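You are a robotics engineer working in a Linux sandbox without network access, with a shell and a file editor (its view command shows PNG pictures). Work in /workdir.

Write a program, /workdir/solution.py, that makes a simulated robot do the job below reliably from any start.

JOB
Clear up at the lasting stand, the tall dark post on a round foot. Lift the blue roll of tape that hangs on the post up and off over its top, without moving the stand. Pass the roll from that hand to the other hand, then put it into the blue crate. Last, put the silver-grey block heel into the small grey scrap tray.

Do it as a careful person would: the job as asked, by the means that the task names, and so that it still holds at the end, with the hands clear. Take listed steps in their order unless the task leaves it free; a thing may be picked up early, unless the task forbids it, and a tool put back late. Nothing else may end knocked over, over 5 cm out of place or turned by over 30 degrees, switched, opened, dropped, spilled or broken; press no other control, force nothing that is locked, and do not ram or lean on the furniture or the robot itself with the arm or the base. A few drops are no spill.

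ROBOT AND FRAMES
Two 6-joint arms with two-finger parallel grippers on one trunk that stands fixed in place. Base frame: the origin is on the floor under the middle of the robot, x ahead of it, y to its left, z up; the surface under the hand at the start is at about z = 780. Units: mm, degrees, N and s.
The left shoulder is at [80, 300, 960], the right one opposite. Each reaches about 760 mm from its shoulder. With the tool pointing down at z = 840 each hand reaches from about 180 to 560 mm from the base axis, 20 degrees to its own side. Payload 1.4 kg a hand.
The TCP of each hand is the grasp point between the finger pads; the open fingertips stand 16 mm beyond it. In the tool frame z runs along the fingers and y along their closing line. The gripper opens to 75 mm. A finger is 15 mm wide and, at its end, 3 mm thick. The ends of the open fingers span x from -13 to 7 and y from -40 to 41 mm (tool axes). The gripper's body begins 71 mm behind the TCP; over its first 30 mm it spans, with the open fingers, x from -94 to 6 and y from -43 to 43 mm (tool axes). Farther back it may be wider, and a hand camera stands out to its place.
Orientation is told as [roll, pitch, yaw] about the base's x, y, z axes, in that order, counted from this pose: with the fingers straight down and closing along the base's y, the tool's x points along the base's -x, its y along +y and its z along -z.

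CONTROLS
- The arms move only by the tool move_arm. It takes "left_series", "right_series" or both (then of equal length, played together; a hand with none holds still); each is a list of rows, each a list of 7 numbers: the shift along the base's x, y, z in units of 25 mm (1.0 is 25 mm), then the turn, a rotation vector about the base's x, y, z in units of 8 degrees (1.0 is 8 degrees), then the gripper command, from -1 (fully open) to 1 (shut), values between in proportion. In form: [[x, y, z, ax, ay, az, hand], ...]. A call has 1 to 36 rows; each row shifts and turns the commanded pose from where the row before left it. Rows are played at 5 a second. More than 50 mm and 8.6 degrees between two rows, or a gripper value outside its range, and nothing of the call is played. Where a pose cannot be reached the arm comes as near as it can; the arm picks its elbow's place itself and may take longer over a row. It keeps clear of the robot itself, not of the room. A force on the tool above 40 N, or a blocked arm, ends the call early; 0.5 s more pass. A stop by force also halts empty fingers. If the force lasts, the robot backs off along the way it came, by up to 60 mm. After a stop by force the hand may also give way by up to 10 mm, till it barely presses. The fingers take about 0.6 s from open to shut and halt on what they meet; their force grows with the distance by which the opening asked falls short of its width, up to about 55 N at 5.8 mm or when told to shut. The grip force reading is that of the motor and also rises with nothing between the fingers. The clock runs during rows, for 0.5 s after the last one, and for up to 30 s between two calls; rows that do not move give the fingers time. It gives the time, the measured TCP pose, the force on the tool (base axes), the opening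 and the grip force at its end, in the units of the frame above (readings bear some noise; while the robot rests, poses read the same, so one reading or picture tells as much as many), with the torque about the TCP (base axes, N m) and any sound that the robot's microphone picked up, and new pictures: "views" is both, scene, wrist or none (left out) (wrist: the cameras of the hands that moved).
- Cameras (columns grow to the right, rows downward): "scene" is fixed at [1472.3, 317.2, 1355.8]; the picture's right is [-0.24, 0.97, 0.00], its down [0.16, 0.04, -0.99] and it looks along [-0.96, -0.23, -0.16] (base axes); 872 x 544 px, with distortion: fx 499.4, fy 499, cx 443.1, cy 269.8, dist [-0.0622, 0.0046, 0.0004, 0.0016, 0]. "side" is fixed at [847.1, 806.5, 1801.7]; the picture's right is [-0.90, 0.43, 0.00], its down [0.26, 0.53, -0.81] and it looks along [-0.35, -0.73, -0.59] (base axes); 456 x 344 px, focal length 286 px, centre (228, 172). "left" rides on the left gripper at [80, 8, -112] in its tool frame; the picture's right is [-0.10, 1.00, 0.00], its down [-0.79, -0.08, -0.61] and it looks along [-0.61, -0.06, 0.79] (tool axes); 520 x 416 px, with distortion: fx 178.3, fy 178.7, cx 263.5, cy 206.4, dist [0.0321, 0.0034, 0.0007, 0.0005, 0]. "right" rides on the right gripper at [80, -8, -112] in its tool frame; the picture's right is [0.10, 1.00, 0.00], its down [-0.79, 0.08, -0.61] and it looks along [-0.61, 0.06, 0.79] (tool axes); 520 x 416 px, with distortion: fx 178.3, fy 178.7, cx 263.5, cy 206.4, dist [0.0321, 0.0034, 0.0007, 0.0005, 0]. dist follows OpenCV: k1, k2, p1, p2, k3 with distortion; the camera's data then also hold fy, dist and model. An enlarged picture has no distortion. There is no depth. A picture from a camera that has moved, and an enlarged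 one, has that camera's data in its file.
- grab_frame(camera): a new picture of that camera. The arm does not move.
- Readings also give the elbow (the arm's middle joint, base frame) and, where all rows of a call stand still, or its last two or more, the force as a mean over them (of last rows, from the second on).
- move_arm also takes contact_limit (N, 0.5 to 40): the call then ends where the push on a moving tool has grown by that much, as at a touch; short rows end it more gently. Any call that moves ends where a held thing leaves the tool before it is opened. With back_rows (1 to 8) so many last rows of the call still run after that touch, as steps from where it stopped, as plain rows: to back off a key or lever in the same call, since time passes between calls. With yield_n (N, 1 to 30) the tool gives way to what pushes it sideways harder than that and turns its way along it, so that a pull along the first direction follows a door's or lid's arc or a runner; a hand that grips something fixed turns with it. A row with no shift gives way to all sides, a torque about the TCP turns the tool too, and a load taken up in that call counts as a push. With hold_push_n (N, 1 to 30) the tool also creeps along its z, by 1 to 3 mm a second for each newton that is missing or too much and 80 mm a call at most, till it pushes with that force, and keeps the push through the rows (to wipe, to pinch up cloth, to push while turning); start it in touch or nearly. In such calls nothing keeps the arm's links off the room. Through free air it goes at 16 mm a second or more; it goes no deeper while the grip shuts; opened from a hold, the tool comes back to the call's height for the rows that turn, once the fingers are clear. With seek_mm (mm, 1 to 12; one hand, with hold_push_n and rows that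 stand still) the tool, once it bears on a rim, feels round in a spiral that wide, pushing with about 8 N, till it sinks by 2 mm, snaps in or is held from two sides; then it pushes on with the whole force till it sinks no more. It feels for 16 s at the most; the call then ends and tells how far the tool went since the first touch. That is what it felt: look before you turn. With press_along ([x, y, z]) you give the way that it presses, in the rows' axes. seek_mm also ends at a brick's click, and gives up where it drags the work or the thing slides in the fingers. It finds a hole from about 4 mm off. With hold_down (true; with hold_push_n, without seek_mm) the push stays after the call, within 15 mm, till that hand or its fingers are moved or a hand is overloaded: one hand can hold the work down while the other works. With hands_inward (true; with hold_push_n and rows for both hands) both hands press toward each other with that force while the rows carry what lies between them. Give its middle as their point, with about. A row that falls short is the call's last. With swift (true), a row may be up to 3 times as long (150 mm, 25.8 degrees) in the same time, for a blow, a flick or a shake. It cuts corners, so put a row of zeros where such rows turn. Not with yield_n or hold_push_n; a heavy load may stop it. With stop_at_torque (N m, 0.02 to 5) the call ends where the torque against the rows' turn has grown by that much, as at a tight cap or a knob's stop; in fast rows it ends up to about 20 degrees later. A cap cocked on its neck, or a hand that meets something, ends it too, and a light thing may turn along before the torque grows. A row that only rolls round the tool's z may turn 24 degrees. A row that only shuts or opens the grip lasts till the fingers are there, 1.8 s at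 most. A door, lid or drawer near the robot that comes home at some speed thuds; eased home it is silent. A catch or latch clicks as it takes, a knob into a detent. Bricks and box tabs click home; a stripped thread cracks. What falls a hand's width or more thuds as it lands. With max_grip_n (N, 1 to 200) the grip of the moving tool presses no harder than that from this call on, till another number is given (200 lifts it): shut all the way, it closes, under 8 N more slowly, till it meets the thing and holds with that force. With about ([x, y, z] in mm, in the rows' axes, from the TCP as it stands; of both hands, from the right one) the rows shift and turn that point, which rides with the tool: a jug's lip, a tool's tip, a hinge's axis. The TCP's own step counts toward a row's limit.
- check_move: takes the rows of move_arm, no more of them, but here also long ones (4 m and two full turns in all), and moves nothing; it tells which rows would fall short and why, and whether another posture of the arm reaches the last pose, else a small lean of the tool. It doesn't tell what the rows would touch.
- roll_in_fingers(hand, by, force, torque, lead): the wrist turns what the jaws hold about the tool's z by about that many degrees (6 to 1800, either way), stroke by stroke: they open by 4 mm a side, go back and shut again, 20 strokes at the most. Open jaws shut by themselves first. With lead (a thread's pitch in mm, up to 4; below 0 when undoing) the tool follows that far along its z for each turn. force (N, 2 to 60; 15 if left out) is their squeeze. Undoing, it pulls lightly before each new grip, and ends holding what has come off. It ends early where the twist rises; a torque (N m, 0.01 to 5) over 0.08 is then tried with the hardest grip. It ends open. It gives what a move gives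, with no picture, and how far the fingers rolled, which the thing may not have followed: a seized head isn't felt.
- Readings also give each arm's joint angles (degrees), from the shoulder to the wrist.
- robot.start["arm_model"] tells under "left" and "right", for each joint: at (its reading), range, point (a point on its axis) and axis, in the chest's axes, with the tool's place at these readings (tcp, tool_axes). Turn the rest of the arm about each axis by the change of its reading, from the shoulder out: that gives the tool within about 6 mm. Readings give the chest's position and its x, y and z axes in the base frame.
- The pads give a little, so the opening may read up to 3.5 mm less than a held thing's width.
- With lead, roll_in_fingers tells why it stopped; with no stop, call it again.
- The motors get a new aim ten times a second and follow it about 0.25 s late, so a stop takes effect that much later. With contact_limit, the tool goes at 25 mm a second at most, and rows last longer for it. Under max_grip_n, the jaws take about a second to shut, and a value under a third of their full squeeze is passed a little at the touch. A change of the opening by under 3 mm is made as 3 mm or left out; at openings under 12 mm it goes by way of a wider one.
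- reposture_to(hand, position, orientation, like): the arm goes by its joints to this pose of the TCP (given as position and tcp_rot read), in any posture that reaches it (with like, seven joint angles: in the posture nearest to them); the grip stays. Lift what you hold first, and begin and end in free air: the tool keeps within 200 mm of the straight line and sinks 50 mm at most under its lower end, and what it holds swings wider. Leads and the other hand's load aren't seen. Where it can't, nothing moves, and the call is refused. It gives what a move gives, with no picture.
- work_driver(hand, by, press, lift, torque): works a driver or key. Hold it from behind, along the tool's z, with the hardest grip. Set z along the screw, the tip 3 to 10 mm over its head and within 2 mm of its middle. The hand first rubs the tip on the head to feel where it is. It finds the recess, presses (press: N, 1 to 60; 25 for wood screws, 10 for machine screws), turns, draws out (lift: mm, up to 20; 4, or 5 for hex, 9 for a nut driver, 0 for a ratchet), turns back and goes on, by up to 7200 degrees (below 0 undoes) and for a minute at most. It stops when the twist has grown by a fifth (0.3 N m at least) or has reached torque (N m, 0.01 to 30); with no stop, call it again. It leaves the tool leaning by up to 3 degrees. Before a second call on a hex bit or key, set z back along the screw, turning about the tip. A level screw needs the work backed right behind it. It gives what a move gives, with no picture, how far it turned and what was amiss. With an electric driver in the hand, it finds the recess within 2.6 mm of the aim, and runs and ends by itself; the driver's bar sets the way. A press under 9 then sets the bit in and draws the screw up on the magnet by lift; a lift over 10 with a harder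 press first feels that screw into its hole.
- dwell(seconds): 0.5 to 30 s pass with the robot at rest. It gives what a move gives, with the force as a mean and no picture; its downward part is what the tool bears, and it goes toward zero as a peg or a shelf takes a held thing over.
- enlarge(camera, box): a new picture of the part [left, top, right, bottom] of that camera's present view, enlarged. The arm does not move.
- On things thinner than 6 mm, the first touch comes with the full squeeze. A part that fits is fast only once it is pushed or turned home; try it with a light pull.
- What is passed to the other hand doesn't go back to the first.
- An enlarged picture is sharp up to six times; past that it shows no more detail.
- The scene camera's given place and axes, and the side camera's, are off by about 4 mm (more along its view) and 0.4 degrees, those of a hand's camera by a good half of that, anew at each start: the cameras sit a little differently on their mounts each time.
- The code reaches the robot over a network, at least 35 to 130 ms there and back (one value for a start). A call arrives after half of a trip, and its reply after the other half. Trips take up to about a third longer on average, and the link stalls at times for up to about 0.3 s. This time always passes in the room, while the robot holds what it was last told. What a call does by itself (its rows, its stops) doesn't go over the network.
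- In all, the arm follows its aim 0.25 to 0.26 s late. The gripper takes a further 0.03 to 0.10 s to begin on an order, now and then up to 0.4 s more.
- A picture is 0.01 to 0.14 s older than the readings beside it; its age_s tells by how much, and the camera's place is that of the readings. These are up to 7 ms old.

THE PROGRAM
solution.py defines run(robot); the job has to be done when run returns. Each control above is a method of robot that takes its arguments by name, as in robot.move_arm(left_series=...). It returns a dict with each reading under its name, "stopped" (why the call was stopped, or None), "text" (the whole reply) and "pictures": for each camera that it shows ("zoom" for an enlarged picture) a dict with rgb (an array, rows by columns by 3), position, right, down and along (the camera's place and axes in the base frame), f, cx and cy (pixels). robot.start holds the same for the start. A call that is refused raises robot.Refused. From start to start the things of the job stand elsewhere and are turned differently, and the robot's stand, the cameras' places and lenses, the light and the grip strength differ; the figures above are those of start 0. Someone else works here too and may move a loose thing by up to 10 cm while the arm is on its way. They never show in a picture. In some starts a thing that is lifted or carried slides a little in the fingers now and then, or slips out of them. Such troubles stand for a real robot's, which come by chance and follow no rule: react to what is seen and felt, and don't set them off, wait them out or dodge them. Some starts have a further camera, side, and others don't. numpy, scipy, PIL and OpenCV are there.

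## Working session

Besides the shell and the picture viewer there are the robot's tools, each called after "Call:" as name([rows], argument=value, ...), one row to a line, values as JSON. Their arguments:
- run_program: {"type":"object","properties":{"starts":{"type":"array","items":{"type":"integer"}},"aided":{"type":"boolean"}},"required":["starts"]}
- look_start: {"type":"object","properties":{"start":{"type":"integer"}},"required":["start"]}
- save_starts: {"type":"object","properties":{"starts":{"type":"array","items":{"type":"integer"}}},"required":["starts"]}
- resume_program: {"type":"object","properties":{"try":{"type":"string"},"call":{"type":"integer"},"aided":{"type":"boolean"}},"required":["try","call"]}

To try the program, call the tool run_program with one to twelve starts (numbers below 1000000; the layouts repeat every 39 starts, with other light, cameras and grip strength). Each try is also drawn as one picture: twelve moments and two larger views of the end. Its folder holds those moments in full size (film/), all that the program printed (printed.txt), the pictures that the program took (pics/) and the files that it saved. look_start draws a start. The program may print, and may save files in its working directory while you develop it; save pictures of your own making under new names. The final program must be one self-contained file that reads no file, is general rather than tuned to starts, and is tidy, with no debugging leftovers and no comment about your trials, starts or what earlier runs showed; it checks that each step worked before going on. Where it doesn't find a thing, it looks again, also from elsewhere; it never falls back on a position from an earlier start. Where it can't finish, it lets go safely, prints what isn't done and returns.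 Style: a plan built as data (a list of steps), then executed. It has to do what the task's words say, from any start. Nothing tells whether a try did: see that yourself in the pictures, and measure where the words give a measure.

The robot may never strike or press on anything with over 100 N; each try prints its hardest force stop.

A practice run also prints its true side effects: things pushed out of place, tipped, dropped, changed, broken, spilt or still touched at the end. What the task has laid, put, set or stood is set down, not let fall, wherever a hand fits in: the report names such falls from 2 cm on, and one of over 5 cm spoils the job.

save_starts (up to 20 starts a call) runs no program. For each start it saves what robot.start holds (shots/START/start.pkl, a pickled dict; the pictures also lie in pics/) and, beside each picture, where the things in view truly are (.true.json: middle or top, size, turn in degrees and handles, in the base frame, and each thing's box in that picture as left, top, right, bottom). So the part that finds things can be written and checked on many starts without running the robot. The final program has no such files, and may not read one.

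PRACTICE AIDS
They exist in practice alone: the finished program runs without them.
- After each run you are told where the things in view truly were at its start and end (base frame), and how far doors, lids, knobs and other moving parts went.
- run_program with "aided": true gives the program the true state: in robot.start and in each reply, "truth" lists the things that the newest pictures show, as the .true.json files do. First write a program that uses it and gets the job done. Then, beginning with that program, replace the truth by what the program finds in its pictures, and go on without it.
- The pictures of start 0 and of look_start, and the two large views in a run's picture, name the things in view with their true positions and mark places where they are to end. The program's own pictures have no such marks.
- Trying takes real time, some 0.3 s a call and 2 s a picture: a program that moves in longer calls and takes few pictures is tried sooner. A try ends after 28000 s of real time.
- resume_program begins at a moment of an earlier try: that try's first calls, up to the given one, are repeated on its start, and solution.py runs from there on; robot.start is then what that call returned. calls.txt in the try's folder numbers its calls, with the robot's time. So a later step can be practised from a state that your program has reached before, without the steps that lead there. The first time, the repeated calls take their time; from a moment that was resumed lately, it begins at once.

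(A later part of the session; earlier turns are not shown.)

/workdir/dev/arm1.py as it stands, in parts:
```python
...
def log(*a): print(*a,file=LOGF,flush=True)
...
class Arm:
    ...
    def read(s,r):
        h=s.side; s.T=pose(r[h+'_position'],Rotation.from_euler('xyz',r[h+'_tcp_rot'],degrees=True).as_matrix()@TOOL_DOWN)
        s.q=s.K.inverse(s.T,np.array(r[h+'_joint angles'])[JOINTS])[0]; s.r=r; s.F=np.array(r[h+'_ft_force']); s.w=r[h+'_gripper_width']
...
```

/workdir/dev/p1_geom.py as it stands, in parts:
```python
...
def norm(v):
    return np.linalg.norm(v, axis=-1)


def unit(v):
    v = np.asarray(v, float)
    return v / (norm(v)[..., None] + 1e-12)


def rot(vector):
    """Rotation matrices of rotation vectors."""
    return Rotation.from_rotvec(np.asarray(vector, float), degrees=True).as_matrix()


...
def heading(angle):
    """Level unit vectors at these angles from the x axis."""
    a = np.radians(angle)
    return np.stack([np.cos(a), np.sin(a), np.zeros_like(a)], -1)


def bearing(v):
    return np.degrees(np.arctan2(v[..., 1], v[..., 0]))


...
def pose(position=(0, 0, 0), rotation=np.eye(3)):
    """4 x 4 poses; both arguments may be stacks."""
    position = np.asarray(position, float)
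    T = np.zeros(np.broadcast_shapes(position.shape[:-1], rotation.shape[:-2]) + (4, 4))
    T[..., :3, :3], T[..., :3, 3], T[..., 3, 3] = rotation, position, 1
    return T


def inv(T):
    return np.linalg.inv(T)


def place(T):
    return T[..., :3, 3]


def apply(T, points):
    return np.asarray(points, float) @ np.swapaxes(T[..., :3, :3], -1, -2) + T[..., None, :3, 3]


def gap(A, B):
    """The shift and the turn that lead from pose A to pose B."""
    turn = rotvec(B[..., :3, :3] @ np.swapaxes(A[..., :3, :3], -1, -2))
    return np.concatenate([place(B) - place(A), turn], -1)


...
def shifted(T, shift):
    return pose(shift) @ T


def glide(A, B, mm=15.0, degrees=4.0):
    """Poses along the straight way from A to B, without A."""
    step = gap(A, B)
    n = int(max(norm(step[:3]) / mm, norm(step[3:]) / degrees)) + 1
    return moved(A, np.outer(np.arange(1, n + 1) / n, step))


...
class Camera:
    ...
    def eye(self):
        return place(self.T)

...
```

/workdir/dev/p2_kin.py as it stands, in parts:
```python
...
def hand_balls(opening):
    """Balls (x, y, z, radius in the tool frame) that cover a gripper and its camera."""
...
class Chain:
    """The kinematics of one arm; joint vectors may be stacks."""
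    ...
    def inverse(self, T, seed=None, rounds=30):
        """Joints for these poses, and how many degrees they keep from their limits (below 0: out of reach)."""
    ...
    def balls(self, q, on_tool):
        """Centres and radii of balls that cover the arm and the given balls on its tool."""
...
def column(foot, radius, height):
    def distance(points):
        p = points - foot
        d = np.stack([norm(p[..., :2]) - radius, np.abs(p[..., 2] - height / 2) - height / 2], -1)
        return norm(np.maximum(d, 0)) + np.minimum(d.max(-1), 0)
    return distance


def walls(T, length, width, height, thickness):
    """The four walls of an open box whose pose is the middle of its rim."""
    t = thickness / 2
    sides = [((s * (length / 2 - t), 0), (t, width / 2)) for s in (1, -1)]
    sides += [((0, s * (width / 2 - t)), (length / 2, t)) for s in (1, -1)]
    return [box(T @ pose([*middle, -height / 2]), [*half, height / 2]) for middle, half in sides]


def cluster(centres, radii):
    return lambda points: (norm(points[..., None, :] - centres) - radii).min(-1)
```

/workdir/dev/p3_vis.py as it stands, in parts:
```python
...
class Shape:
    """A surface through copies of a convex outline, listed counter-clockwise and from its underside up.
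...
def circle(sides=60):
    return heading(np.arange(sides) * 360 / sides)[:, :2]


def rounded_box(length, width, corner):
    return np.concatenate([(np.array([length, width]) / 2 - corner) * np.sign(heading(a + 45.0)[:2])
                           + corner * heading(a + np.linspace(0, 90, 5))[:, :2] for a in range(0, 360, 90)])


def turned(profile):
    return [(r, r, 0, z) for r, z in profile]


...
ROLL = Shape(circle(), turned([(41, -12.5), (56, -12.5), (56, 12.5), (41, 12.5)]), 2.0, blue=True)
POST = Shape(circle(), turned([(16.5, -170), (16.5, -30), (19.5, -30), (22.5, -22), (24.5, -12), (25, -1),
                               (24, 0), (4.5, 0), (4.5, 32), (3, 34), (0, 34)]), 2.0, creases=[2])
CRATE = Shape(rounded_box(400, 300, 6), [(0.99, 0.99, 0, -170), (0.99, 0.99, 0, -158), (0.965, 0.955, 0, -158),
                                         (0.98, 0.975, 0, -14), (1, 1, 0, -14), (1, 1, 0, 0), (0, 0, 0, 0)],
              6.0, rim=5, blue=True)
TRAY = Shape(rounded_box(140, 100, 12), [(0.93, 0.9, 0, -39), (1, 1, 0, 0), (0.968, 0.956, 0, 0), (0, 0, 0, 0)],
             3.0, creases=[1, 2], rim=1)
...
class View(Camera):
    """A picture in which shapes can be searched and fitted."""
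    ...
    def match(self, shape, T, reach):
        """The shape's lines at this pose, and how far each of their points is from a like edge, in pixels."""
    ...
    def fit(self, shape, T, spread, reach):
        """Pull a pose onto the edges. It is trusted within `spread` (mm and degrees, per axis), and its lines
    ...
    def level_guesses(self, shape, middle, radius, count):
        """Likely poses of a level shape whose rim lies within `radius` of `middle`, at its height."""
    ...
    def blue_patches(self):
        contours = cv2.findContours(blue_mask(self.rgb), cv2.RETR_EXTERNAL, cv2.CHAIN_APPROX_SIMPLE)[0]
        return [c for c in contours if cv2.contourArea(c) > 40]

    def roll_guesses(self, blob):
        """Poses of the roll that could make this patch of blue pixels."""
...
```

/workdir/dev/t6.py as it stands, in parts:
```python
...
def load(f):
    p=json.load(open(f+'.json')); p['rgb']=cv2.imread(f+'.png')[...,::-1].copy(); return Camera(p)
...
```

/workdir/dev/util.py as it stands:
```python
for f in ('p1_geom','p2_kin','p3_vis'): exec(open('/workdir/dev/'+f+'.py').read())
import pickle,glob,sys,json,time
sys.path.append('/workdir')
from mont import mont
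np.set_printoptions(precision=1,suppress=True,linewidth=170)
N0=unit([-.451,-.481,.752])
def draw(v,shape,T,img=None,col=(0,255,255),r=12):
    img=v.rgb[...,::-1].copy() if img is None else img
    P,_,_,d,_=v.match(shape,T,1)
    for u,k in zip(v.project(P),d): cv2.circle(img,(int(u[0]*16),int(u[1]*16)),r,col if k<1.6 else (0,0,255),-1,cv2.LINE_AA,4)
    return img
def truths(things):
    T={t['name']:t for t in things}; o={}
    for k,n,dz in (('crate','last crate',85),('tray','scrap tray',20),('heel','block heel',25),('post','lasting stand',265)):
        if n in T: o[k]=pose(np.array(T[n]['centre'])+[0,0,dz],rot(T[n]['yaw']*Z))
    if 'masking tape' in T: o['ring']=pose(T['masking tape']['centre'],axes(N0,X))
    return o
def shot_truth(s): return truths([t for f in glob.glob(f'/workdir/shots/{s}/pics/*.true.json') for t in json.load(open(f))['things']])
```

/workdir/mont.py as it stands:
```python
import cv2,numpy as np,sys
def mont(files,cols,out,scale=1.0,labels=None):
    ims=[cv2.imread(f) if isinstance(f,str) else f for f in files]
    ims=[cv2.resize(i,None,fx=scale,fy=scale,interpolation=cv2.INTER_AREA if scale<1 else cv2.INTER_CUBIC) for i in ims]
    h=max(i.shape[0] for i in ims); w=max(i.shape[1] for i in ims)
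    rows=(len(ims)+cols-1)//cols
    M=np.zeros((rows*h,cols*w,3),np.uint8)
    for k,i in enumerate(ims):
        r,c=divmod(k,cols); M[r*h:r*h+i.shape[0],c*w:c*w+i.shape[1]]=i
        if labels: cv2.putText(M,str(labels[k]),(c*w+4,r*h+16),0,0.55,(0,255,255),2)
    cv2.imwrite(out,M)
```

```bash
cd /workdir/dev; python3 - <<'E'
import re
s=open('p3_vis.py').read()
s=s.replace("TRAY = Shape(rounded_box(140, 100, 12), [(0.93, 0.9, 0, -39), (1, 1, 0, 0), (0.968, 0.956, 0, 0), (0, 0, 0, 0)],","TRAY = Shape(rounded_box(140, 100, 11), [(0.96, 0.945, 0, -39), (1, 1, 0, 0), (0.973, 0.962, 0, 0), (0, 0, 0, 0)],")
open('p3_vis.py','w').write(s)
E
cat > t11.py <<'E'
from util import *
ims=[]
for f in sorted(glob.glob('../runs/00[78]*/log.pkl')):
    L=pickle.load(open(f,'rb')); G=truths(L[0]['start']['truth']+L[-1]['truth']); print(f)
    for l in L:
        if l['tag']=='crate':
            v=View(l['full']); t=time.time()
            F=[v.fit(CRATE,G['crate'],[30,30,30,3,3,4],r) for r in (15,30,60)]
            F+=[v.fit(CRATE,g,[30,30,30,3,3,4],30) for g in v.level_guesses(CRATE,place(G['crate']),150,3)]
            b=max(F,key=lambda f:f.score); d=gap(G['crate'],b.T)
            print(l['cam'],d,np.array([100*f.score for f in F]),np.sqrt(np.diag(np.linalg.inv(b.info+1e-4*np.eye(6)))))
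            ims.append(draw(v,CRATE,b.T,r=20))
mont(ims[:12],4,'../v/a.png',.75)
E
python3 t11.py
```

```text
../runs/007_start0/log.pkl
left [ -1.6  14.8   3.8  -3.4  -3.3 179.2] [66.1 66.  66.2 66.3 63.3 57.3] [1.  1.4 0.9 0.6 0.4 0.3]
left [  9.2  19.3  13.9  -1.8  -3.1 176.4] [82.1 82.  82.  84.4 84.2 84.2] [0.8 0.5 1.  0.4 0.3 0.3]
left [ 6.6 -8.5 18.9 -1.4 -2.  -1.2] [78.9 78.9 78.9 78.9 38.4 45.9] [1.1 0.8 1.1 0.5 0.4 0.3]
right [ 3.1 13.5 23.1  1.9 -1.9  1. ] [74.8 74.8 74.8 38.9 38.3 35.9] [1.9 2.  0.9 0.4 0.3 1. ]
right [-1.2 12.5 24.2  2.6 -0.4 -0.1] [75.8 75.8 75.9 66.8 59.9 66.7] [2.2 1.1 1.2 0.5 0.3 0.4]
../runs/008_start25/log.pkl
left [ 1.4 17.1 -3.6  2.3 -1.3  1. ] [77.8 77.8 77.8 77.8 77.7 65.3] [1.2 0.9 1.2 0.6 0.4 0.2]
left [ 8.6 19.1  7.   3.3 -0.8 -1.9] [76.5 76.5 76.5 75.4 75.5 41.2] [1.4 2.3 1.2 0.4 0.4 0.7]
left [   8.3    6.1   13.8    6.     1.7 -179.4] [73.9 74.1 74.1 74.7 74.5 49.1] [0.9 1.  0.5 0.6 0.2 0.2]
right [ 3.9  6.1 -0.3  1.4  1.2  1.7] [63.8 63.8 63.8 63.7 40.9 64. ] [1.9 6.3 2.4 0.5 0.6 1.8]
right [  2.2   7.    5.5   0.2  -1.4 179.7] [77.2 77.2 77.2 78.5 42.6 54.6] [7.9 1.6 1.3 0.6 0.7 0.5]
../runs/008_start35/log.pkl
left [  1.   -5.3 -24.5  -1.5   5.4   0.8] [76.1 75.9 75.8 67.7 44.8 30.6] [1.  0.5 1.3 0.4 0.4 0.2]
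left [ -6.6  -9.8 -27.3  -1.    5.2  -0. ] [78.9 78.9 78.9 62.7 57.5 74.2] [2.3 3.3 0.9 0.5 0.5 1.1]
left [  -0.7   19.   -22.    -3.2    4.6 -178.9] [72.1 71.6 71.4 73.1 51.5 71.8] [1.1 1.4 1.9 0.5 0.7 0.4]
right [  9.2 -10.2 -19.7  -1.6   1.7   0.6] [73.2 73.3 73.2 71.5 35.7 73.3] [2.1 2.6 1.8 0.3 0.4 1. ]
right [  9.6 -13.9 -21.3  -0.4   1.1  -0. ] [84.  84.  84.  83.5 57.3 43.3] [6.3 1.1 1.2 0.4 0.6 0.5]
```

View /workdir/v/a.png

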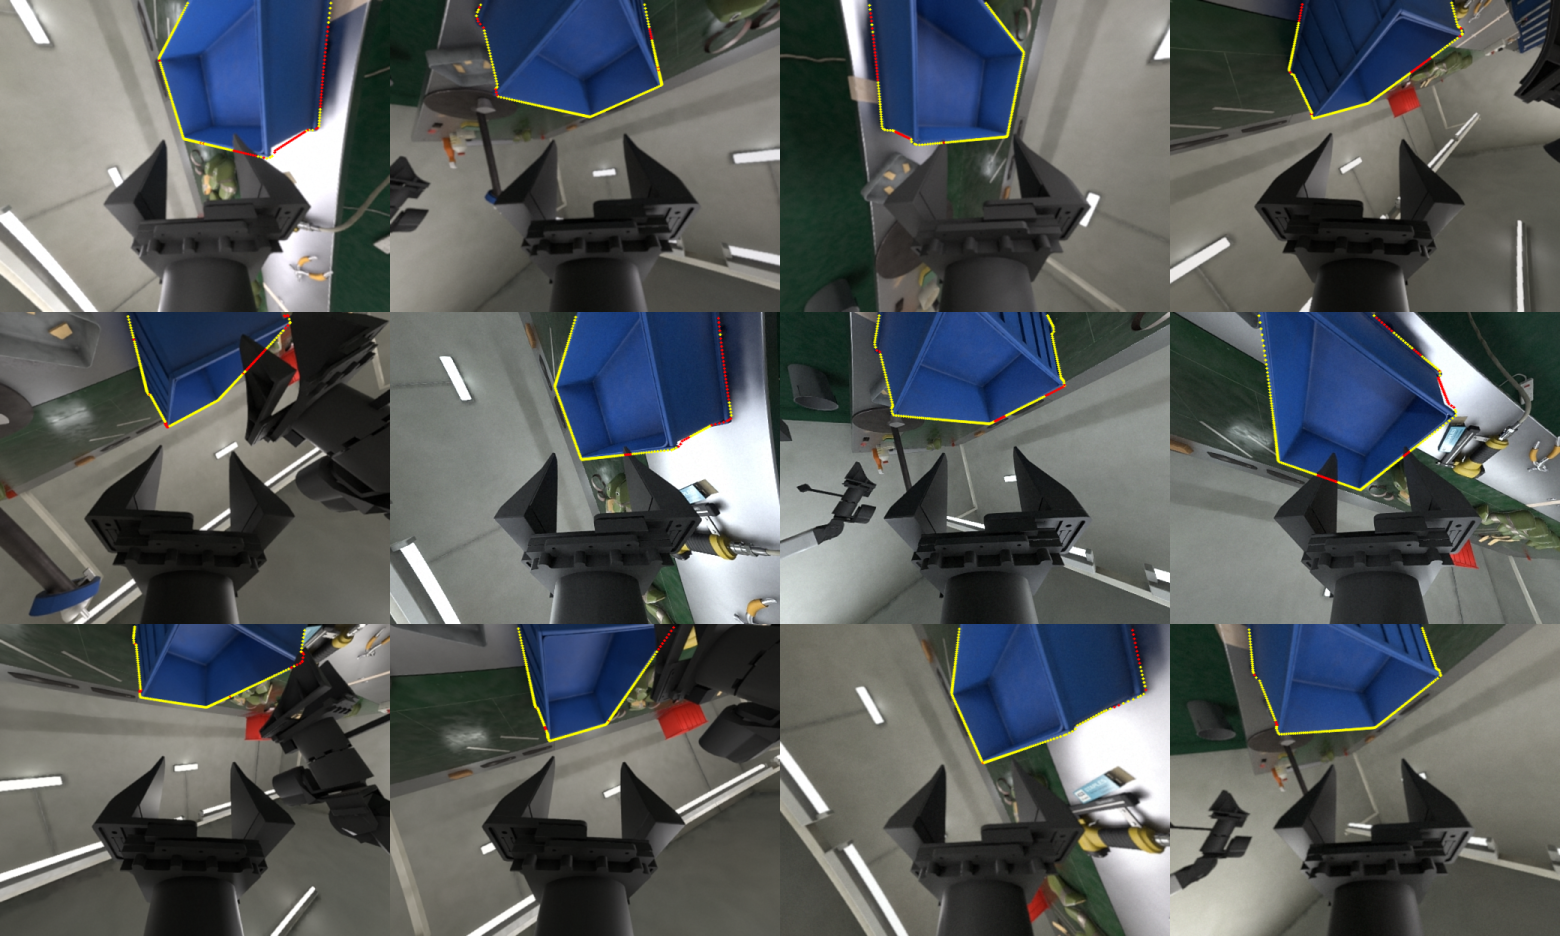

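```bash
cd /workdir/dev; cat > t12.py <<'E'
from util import *
R=[]
for f in sorted(glob.glob('../runs/00[78]*/log.pkl')):
    L=pickle.load(open(f,'rb')); G=truths(L[0]['start']['truth']+L[-1]['truth'])
    R+=[(View(l['zoom']),G) for l in L if l['tag']=='ring' and l['cam']=='right']
D=[];ims=[]
for v,G in R:
    b=max(v.blue_patches(),key=cv2.contourArea); F=max([v.fit(ROLL,g,[40,40,40,30,30,30],15) for g in v.roll_guesses(b)],key=lambda f:f.score)
    P=max([v.fit(POST,pose(place(F.T)+[0,0,dz]),[12,12,20,2,2,1],12) for dz in (30,45,60)],key=lambda f:f.score)
    u=unit(place(P.T)-v.eye); want=place(F.T)+P.T[:3,:3]@[-2,-4,45]; e=(place(P.T)-want)@u
    T=shifted(P.T,-e*u); pts,nn,ac,d,_=v.match(POST,T,4); loc=apply(inv(T),pts); mm=ac*norm(pts-v.eye)/v.f
    side=np.abs((nn@v.T[:3,:2].T)@T[:3,2])<0.6
    D+=[np.c_[loc[:,2],norm(loc[:,:2]),mm,side][d<4]]
    print('%.2f %.2f d%.0f e%.1f'%(F.score,P.score,norm(place(P.T)-v.eye),e),place(P.T)-want+0,end=' | '); ims.append(draw(v,POST,P.T))
D=np.concatenate(D); print()
for a,b in ((-170,-130),(-130,-100),(-100,-75),(-75,-50),(-50,-31),(-31,-29),(-29,-24),(-24,-18),(-18,-12),(-12,-6),(-6,-1.1),(-1.1,.5),(.5,31),(31,35)):
    for s in (1,0):
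        k=(D[:,0]>a)&(D[:,0]<=b)&(D[:,3]==s)
        if k.sum()>10: print(a,b,s,k.sum(),'r%.1f  %.2f +-%.2f'%(np.median(D[k,1]),np.median(D[k,2]),D[k,2].std()))
mont([cv2.resize(i,(520,417)) for i in ims[:12]],4,'../v/a.png',.9)
E
python3 t12.py
```

```text
0.76 0.72 d298 e2.4 [ 2.4 -0.6  0.3] | 0.80 0.65 d249 e3.2 [ 2.9  1.5 -0. ] | 0.79 0.66 d295 e2.6 [2.2 0.4 1.5] | 0.73 0.69 d262 e4.2 [ 4.  -1.   0.6] | 0.79 0.66 d390 e1.6 [1.1 0.4 1.1] | 0.77 0.57 d393 e16.0 [12.5  6.7  7.5] | 0.73 0.66 d340 e5.4 [ 3.8 -3.   2.9] | 0.74 0.74 d306 e2.8 [ 2.6 -1.1  0.2] | 0.81 0.66 d261 e3.4 [ 3.4  0.8 -0.2] | 0.79 0.65 d301 e4.1 [3.7 0.2 1.9] | 0.70 0.69 d269 e4.8 [ 4.5 -1.7  0.5] | 0.66 0.67 d394 e7.5 [6.5 1.4 3.4] | 0.96 0.66 d345 e5.1 [ 3.9 -2.9  1.6] | 0.73 0.72 d283 e3.9 [ 3.7 -1.1  0.6] | 0.53 0.69 d434 e5.4 [ 5.2 -0.5  1.5] | 0.72 0.62 d278 e4.6 [ 4.3 -1.4  0.4] | 0.81 0.70 d262 e2.3 [ 2.4  0.2 -0.2] | 0.73 0.58 d301 e4.2 [ 3.9 -0.2  1.7] | 0.72 0.67 d273 e5.8 [ 5.4 -2.2 -0. ] | 0.78 0.55 d403 e6.4 [5.8 0.7 2.8] | 0.59 0.69 d395 e9.1 [8.3 1.3 3.5] | 
-170 -130 1 402 r16.5  -0.33 +-0.40
-130 -100 1 522 r16.5  -0.32 +-0.27
-100 -75 1 282 r16.5  -0.41 +-0.41
-75 -50 1 215 r16.5  -0.30 +-0.64
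-50 -31 1 318 r16.5  -0.25 +-0.63
-31 -29 1 177 r19.5  0.35 +-0.44
-31 -29 0 729 r19.5  0.04 +-0.59
-29 -24 1 108 r20.9  0.07 +-0.49
-24 -18 1 141 r22.6  -0.23 +-0.50
-18 -12 1 138 r23.9  0.27 +-0.62
-12 -6 1 119 r24.6  0.25 +-0.58
-6 -1.1 1 97 r24.9  -0.06 +-0.60
-1.1 0.5 1 139 r25.0  -0.21 +-0.39
-1.1 0.5 0 662 r24.0  -0.15 +-0.32
0.5 31 1 521 r4.5  -0.00 +-0.61
31 35 1 72 r4.5  -0.44 +-0.59
31 35 0 100 r3.0  -0.27 +-0.44
```

View /workdir/v/a.png

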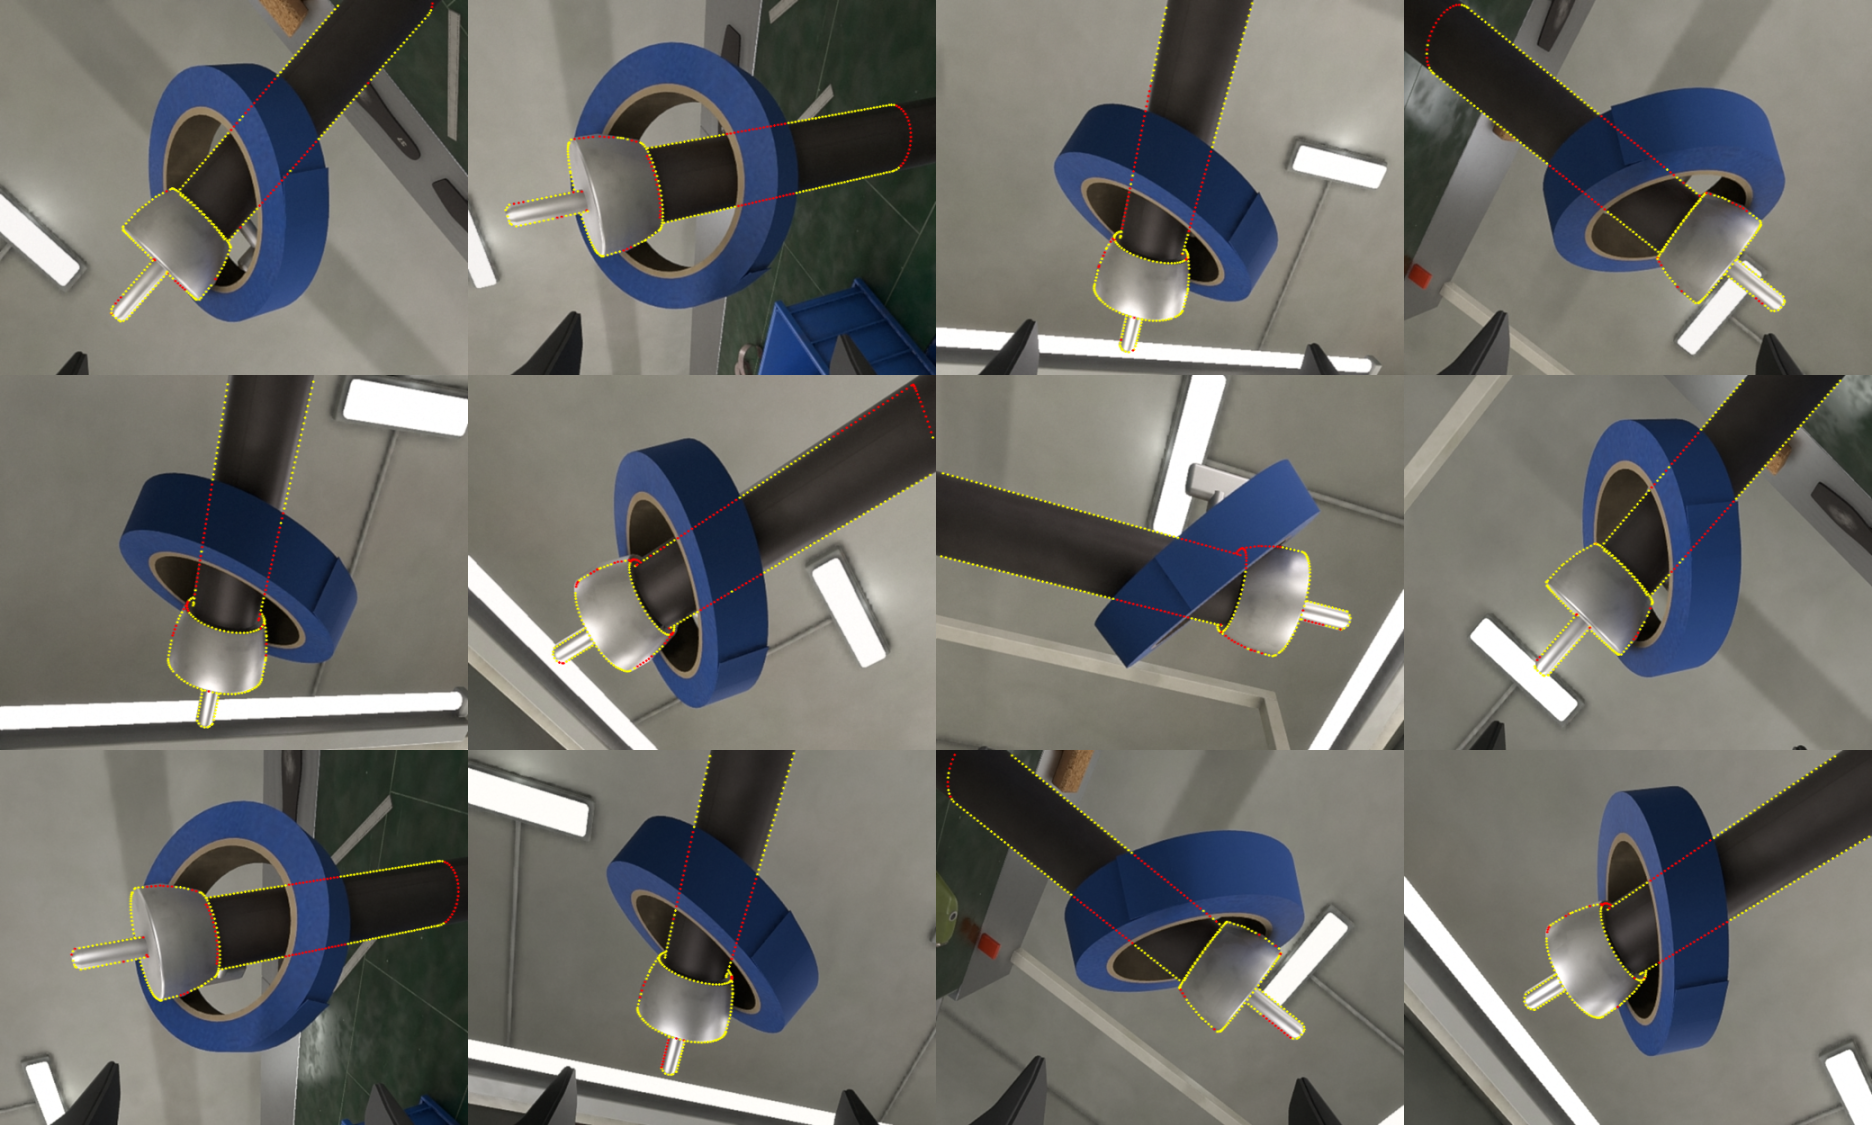

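```bash
cd /workdir/dev; python3 - <<'E'
s=open('p3_vis.py').read()
s=s.replace("""POST = Shape(circle(), turned([(16.5, -170), (16.5, -30), (19.5, -30), (22.5, -22), (24.5, -12), (25, -1),
                               (24, 0), (4.5, 0), (4.5, 32), (3, 34), (0, 34)]), 2.0, creases=[2])""","""POST = Shape(circle(), turned([(16.15, -170), (16.15, -30), (19.8, -30), (22.4, -22), (24.7, -12), (24.9, -1),
                               (23.9, 0), (4.5, 0), (4.5, 31.7), (3, 33.7), (0, 33.7)]), 2.0, creases=[2])""")
open('p3_vis.py','w').write(s)
E
python3 t12.py | head -1 | tr '|' '\n' | awk '{print $4}' | tr '\n' ' '
cat > t13.py <<'E'
from util import *
import collections
C=collections.defaultdict(list); E=[]
for s in range(39):
    G=shot_truth(s); th={t['name']:t for f in glob.glob(f'/workdir/shots/{s}/pics/*.true.json') for t in json.load(open(f))['things']}
    for n,t in th.items():
        if 'centre' in t and 'size' in t: C[n].append(np.r_[np.array(t['centre'])-place(G['post'])*[1,1,0],t['size']])
    st=pickle.load(open(f'../shots/{s}/start.pkl','rb')); row=[]
    obs=walls(G['crate'],400,300,170,12)+[column(place(G['post'])-[0,0,500],18,534),cluster(place(G['ring'])[None],np.array([58]))]
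    for side in ('left','right'):
        K=Chain(st,side); T=K.tool; az=bearing(place(T)-K.base); hb=hand_balls(75)
        def clear(Ts):
            q,m=K.inverse(Ts); c,r=K.balls(q,hb); return np.min([(o(c)-r).min() for o in obs]),m.min()
        row.append(clear(T[None])[0])
        for z1,p1,z2,p2 in ((0,0,1040,28),(980,0,1040,28),(960,5,1040,28)):
            A=pose(np.r_[place(T)[:2],z1 or T[2,3]],rot(-p1*heading(az+90))@T[:3,:3]); B=pose(np.r_[place(T)[:2],z2],rot(-p2*heading(az+90))@T[:3,:3])
            row+=clear(np.concatenate([glide(T,A),glide(A,B)]))
    E.append(row); 
    if min(row[0],row[7])<40: print(s,st['left_position'],st['right_position'],place(G['crate'])[:2],np.array(row).round())
for n,v in C.items():
    v=np.array(v); print('%-22s'%n,len(v),v[:,:3].min(0).round(),v[:,:3].max(0).round(),v[0,3:].round())
E
python3 t13.py
```

```text
e-1.1 e-0.1 e-0.1 e1.3 e3.6 e8.5 e-0.1 e-0.8 e0.2 e1.2 e2.2 e2.0 e0.5 e0.4 e0.5 e2.9 e-0.3 e2.4 e8.6 e2.2 e3.7  0 [307.6, 298.3, 885.4] [397.8, -299.7, 884.6] [640. 350.] [35. 35. 25. 35. 13. 37. 22. 12. 12. 28. 10.  7. 14. 18.]
1 [497.7, 296.5, 884.0] [306.6, -298.5, 884.5] [590. 250.] [17. 17. 11. 17. -1. 17.  2. 43. 43. 25. 34. 13. 45. 22.]
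2 [498.9, 297.5, 890.5] [308.6, -300.7, 885.2] [590. 250.] [16. 16. 10. 17. -1. 16.  2. 42. 42. 26. 33. 13. 45. 22.]
4 [498.2, 299.0, 885.6] [306.4, -297.6, 884.4] [590. 250.] [14. 14. 11. 15. -1. 15.  2. 43. 43. 25. 34. 13. 45. 22.]
5 [302.9, 297.9, 892.5] [395.4, -297.8, 885.4] [640. 250.] [38. 38. 24. 40. 12. 41. 21.  8.  8. 28.  4.  7. 10. 18.]
6 [378.4, 410.0, 885.4] [398.7, -299.7, 884.4] [590. 150.] [34. 34. 29. 34.  8. 34. 19. 61. 61. 28. 51.  7. 56. 18.]
7 [497.5, 296.9, 885.9] [306.6, -301.0, 884.4] [590. 250.] [16. 16. 11. 17. -1. 17.  2. 42. 42. 25. 34. 13. 45. 22.]
8 [498.9, 297.1, 885.6] [307.3, -298.3, 884.4] [590. 250.] [16. 16. 11. 16. -1. 17.  2. 42. 42. 25. 33. 13. 44. 22.]
9 [306.1, 297.8, 884.3] [397.3, -299.4, 884.3] [640. 350.] [35. 35. 25. 36. 13. 37. 22. 13. 13. 28. 11.  7. 15. 18.]
10 [496.8, 298.9, 885.7] [305.8, -298.4, 884.2] [590. 250.] [14. 14. 11. 14. -1. 14.  1. 43. 43. 25. 34. 12. 45. 21.]
11 [308.2, 298.1, 884.9] [397.5, -299.8, 884.1] [640. 350.] [34. 34. 26. 35. 13. 36. 22. 12. 12. 28. 10.  7. 14. 18.]
12 [497.0, 298.7, 885.9] [307.6, -299.4, 884.6] [590. 250.] [14. 14. 11. 15. -1. 15.  1. 42. 42. 25. 33. 13. 45. 22.]
13 [497.4, 301.1, 864.0] [306.4, -298.5, 884.4] [590. 250.] [ 9.  9. 16. 12. -1. 12.  2. 42. 42. 25. 34. 13. 45. 22.]
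14 [306.7, 297.9, 886.0] [394.4, -296.8, 885.5] [640. 300.] [35. 35. 25. 36. 13. 37. 22. -8. -8. 27. -8.  7. -5. 18.]
15 [304.3, 297.9, 890.9] [397.0, -299.5, 884.4] [640. 350.] [37. 37. 24. 39. 12. 40. 21. 14. 14. 28. 12.  7. 15. 18.]
16 [499.4, 299.5, 873.7] [303.3, -298.4, 884.6] [590. 250.] [14. 14. 15. 14. -1. 14.  3. 43. 43. 24. 35. 12. 45. 21.]
17 [496.8, 296.9, 885.3] [306.0, -297.4, 884.4] [590. 250.] [16. 16. 11. 17. -1. 17.  1. 43. 43. 25. 34. 13. 45. 22.]
18 [496.5, 297.0, 885.5] [305.9, -297.9, 884.1] [590. 250.] [16. 16. 11. 16. -1. 16.  1. 42. 42. 25. 34. 12. 44. 21.]
19 [483.3, 198.4, 885.6] [398.6, -298.3, 884.2] [590. 200.] [30. 30. 11. 43. -1. 43.  2. 18. 18. 28.  7.  7. 13. 18.]
20 [484.6, 198.0, 885.6] [398.0, -297.7, 884.7] [590. 200.] [30. 30. 12. 43. -1. 43.  2. 18. 18. 28.  7.  7. 13. 18.]
21 [497.5, 297.4, 888.1] [308.0, -298.2, 884.6] [590. 250.] [16. 16. 11. 16. -1. 17.  2. 42. 42. 25. 33. 13. 44. 22.]
22 [497.9, 302.0, 866.1] [308.5, -298.3, 884.9] [590. 250.] [11. 11. 15. 11. -1. 11.  2. 42. 42. 26. 33. 13. 44. 22.]
23 [498.0, 298.6, 886.2] [306.4, -298.8, 884.3] [590. 250.] [14. 14. 11. 15. -1. 15.  2. 42. 42. 25. 34. 13. 45. 22.]
24 [305.3, 302.6, 885.1] [398.2, -299.3, 884.3] [640. 150.] [37. 37. 25. 37. 13. 38. 22. 88. 87. 28. 69.  7. 78. 18.]
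25 [497.1, 297.6, 861.2] [306.5, -298.1, 884.5] [590. 250.] [ 7.  7. 16. 16. -1. 16.  1. 42. 42. 25. 34. 13. 45. 22.]
26 [305.7, 298.7, 886.3] [398.7, -298.1, 885.7] [640. 300.] [36. 36. 25. 37. 13. 38. 22. -9. -9. 28. -9.  8. -6. 19.]
27 [379.0, 406.4, 884.8] [395.9, -298.5, 884.0] [590. 150.] [32. 31. 28. 32.  8. 32. 18. 62. 60. 28. 50.  7. 55. 18.]
29 [497.6, 297.6, 883.3] [307.9, -299.7, 884.5] [590. 250.] [15. 15. 10. 16. -1. 16. -1. 42. 42. 25. 33. 13. 44. 22.]
30 [498.6, 296.9, 885.6] [304.7, -297.4, 884.1] [590. 250.] [16. 16. 11. 17. -1. 17.  2. 43. 43. 24. 34. 12. 45. 21.]
31 [497.1, 298.4, 888.2] [397.3, -298.1, 884.0] [640. 250.] [15. 15. 11. 15. -1. 15.  2.  7.  7. 28.  3.  7.  9. 18.]
32 [498.1, 297.2, 885.4] [306.0, -298.7, 884.5] [590. 250.] [16. 16. 11. 17. -1. 17.  2. 43. 43. 25. 34. 13. 45. 22.]
33 [306.9, 297.9, 884.9] [397.7, -298.6, 884.1] [640. 200.] [35. 35. 25. 36. 13. 37. 22. 46. 46. 28. 30.  7. 42. 18.]
34 [306.0, 298.5, 885.0] [397.8, -296.5, 884.2] [640. 200.] [36. 36. 25. 36. 13. 37. 22. 47. 47. 28. 31.  7. 42. 18.]
37 [307.0, 297.7, 885.3] [397.4, -300.1, 884.5] [640. 200.] [35. 35. 25. 36. 13. 37. 22. 44. 44. 28. 29.  7. 41. 18.]
38 [497.2, 296.0, 885.7] [305.5, -299.3, 884.2] [590. 250.] [17. 17. 11. 17. -1. 18.  1. 43. 43. 25. 34. 12. 45. 21.]
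masking tape           39 [   2.    4. 1235.] [   2.    4. 1235.] [112. 112.  25.]
last crate             39 [ 79. 595. 865.] [ 79. 595. 865.] [400. 300. 170.]
block heel             39 [-18. 109. 816.] [-18. 109. 816.] [56. 59. 50.]
scrap tray             39 [-124.  240.  800.] [ 50. 370. 800.] [140. 100.  40.]
lasting stand          39 [   0.    0. 1015.] [   0.    0. 1015.] [330. 330. 470.]
insole board offcut    39 [-137.  226.  785.] [ 72. 359. 785.] [34. 18.  3.]
cement brush           12 [-101. -365.  788.] [-101. -365.  788.] [175.  30.  16.]
cement pot             5 [  29. -385.  808.] [  29. -385.  808.] [88. 86. 55.]
staple carton          32 [ -6. 926. 791.] [ -6. 926. 791.] [112.  40.  22.]
air coupler            28 [-119. 1016.  800.] [-119. 1016.  800.] [25. 25. 50.]
two-strap shoe last    19 [209. 977. 832.] [290. 995. 832.] [243.  88. 103.]
staple strip           12 [-25. 912. 784.] [-13. 925. 784.] [70. 13.  5.]
air stapler            12 [  -4. 1039.  801.] [  -4. 1039.  801.] [ 56. 165. 212.]
```

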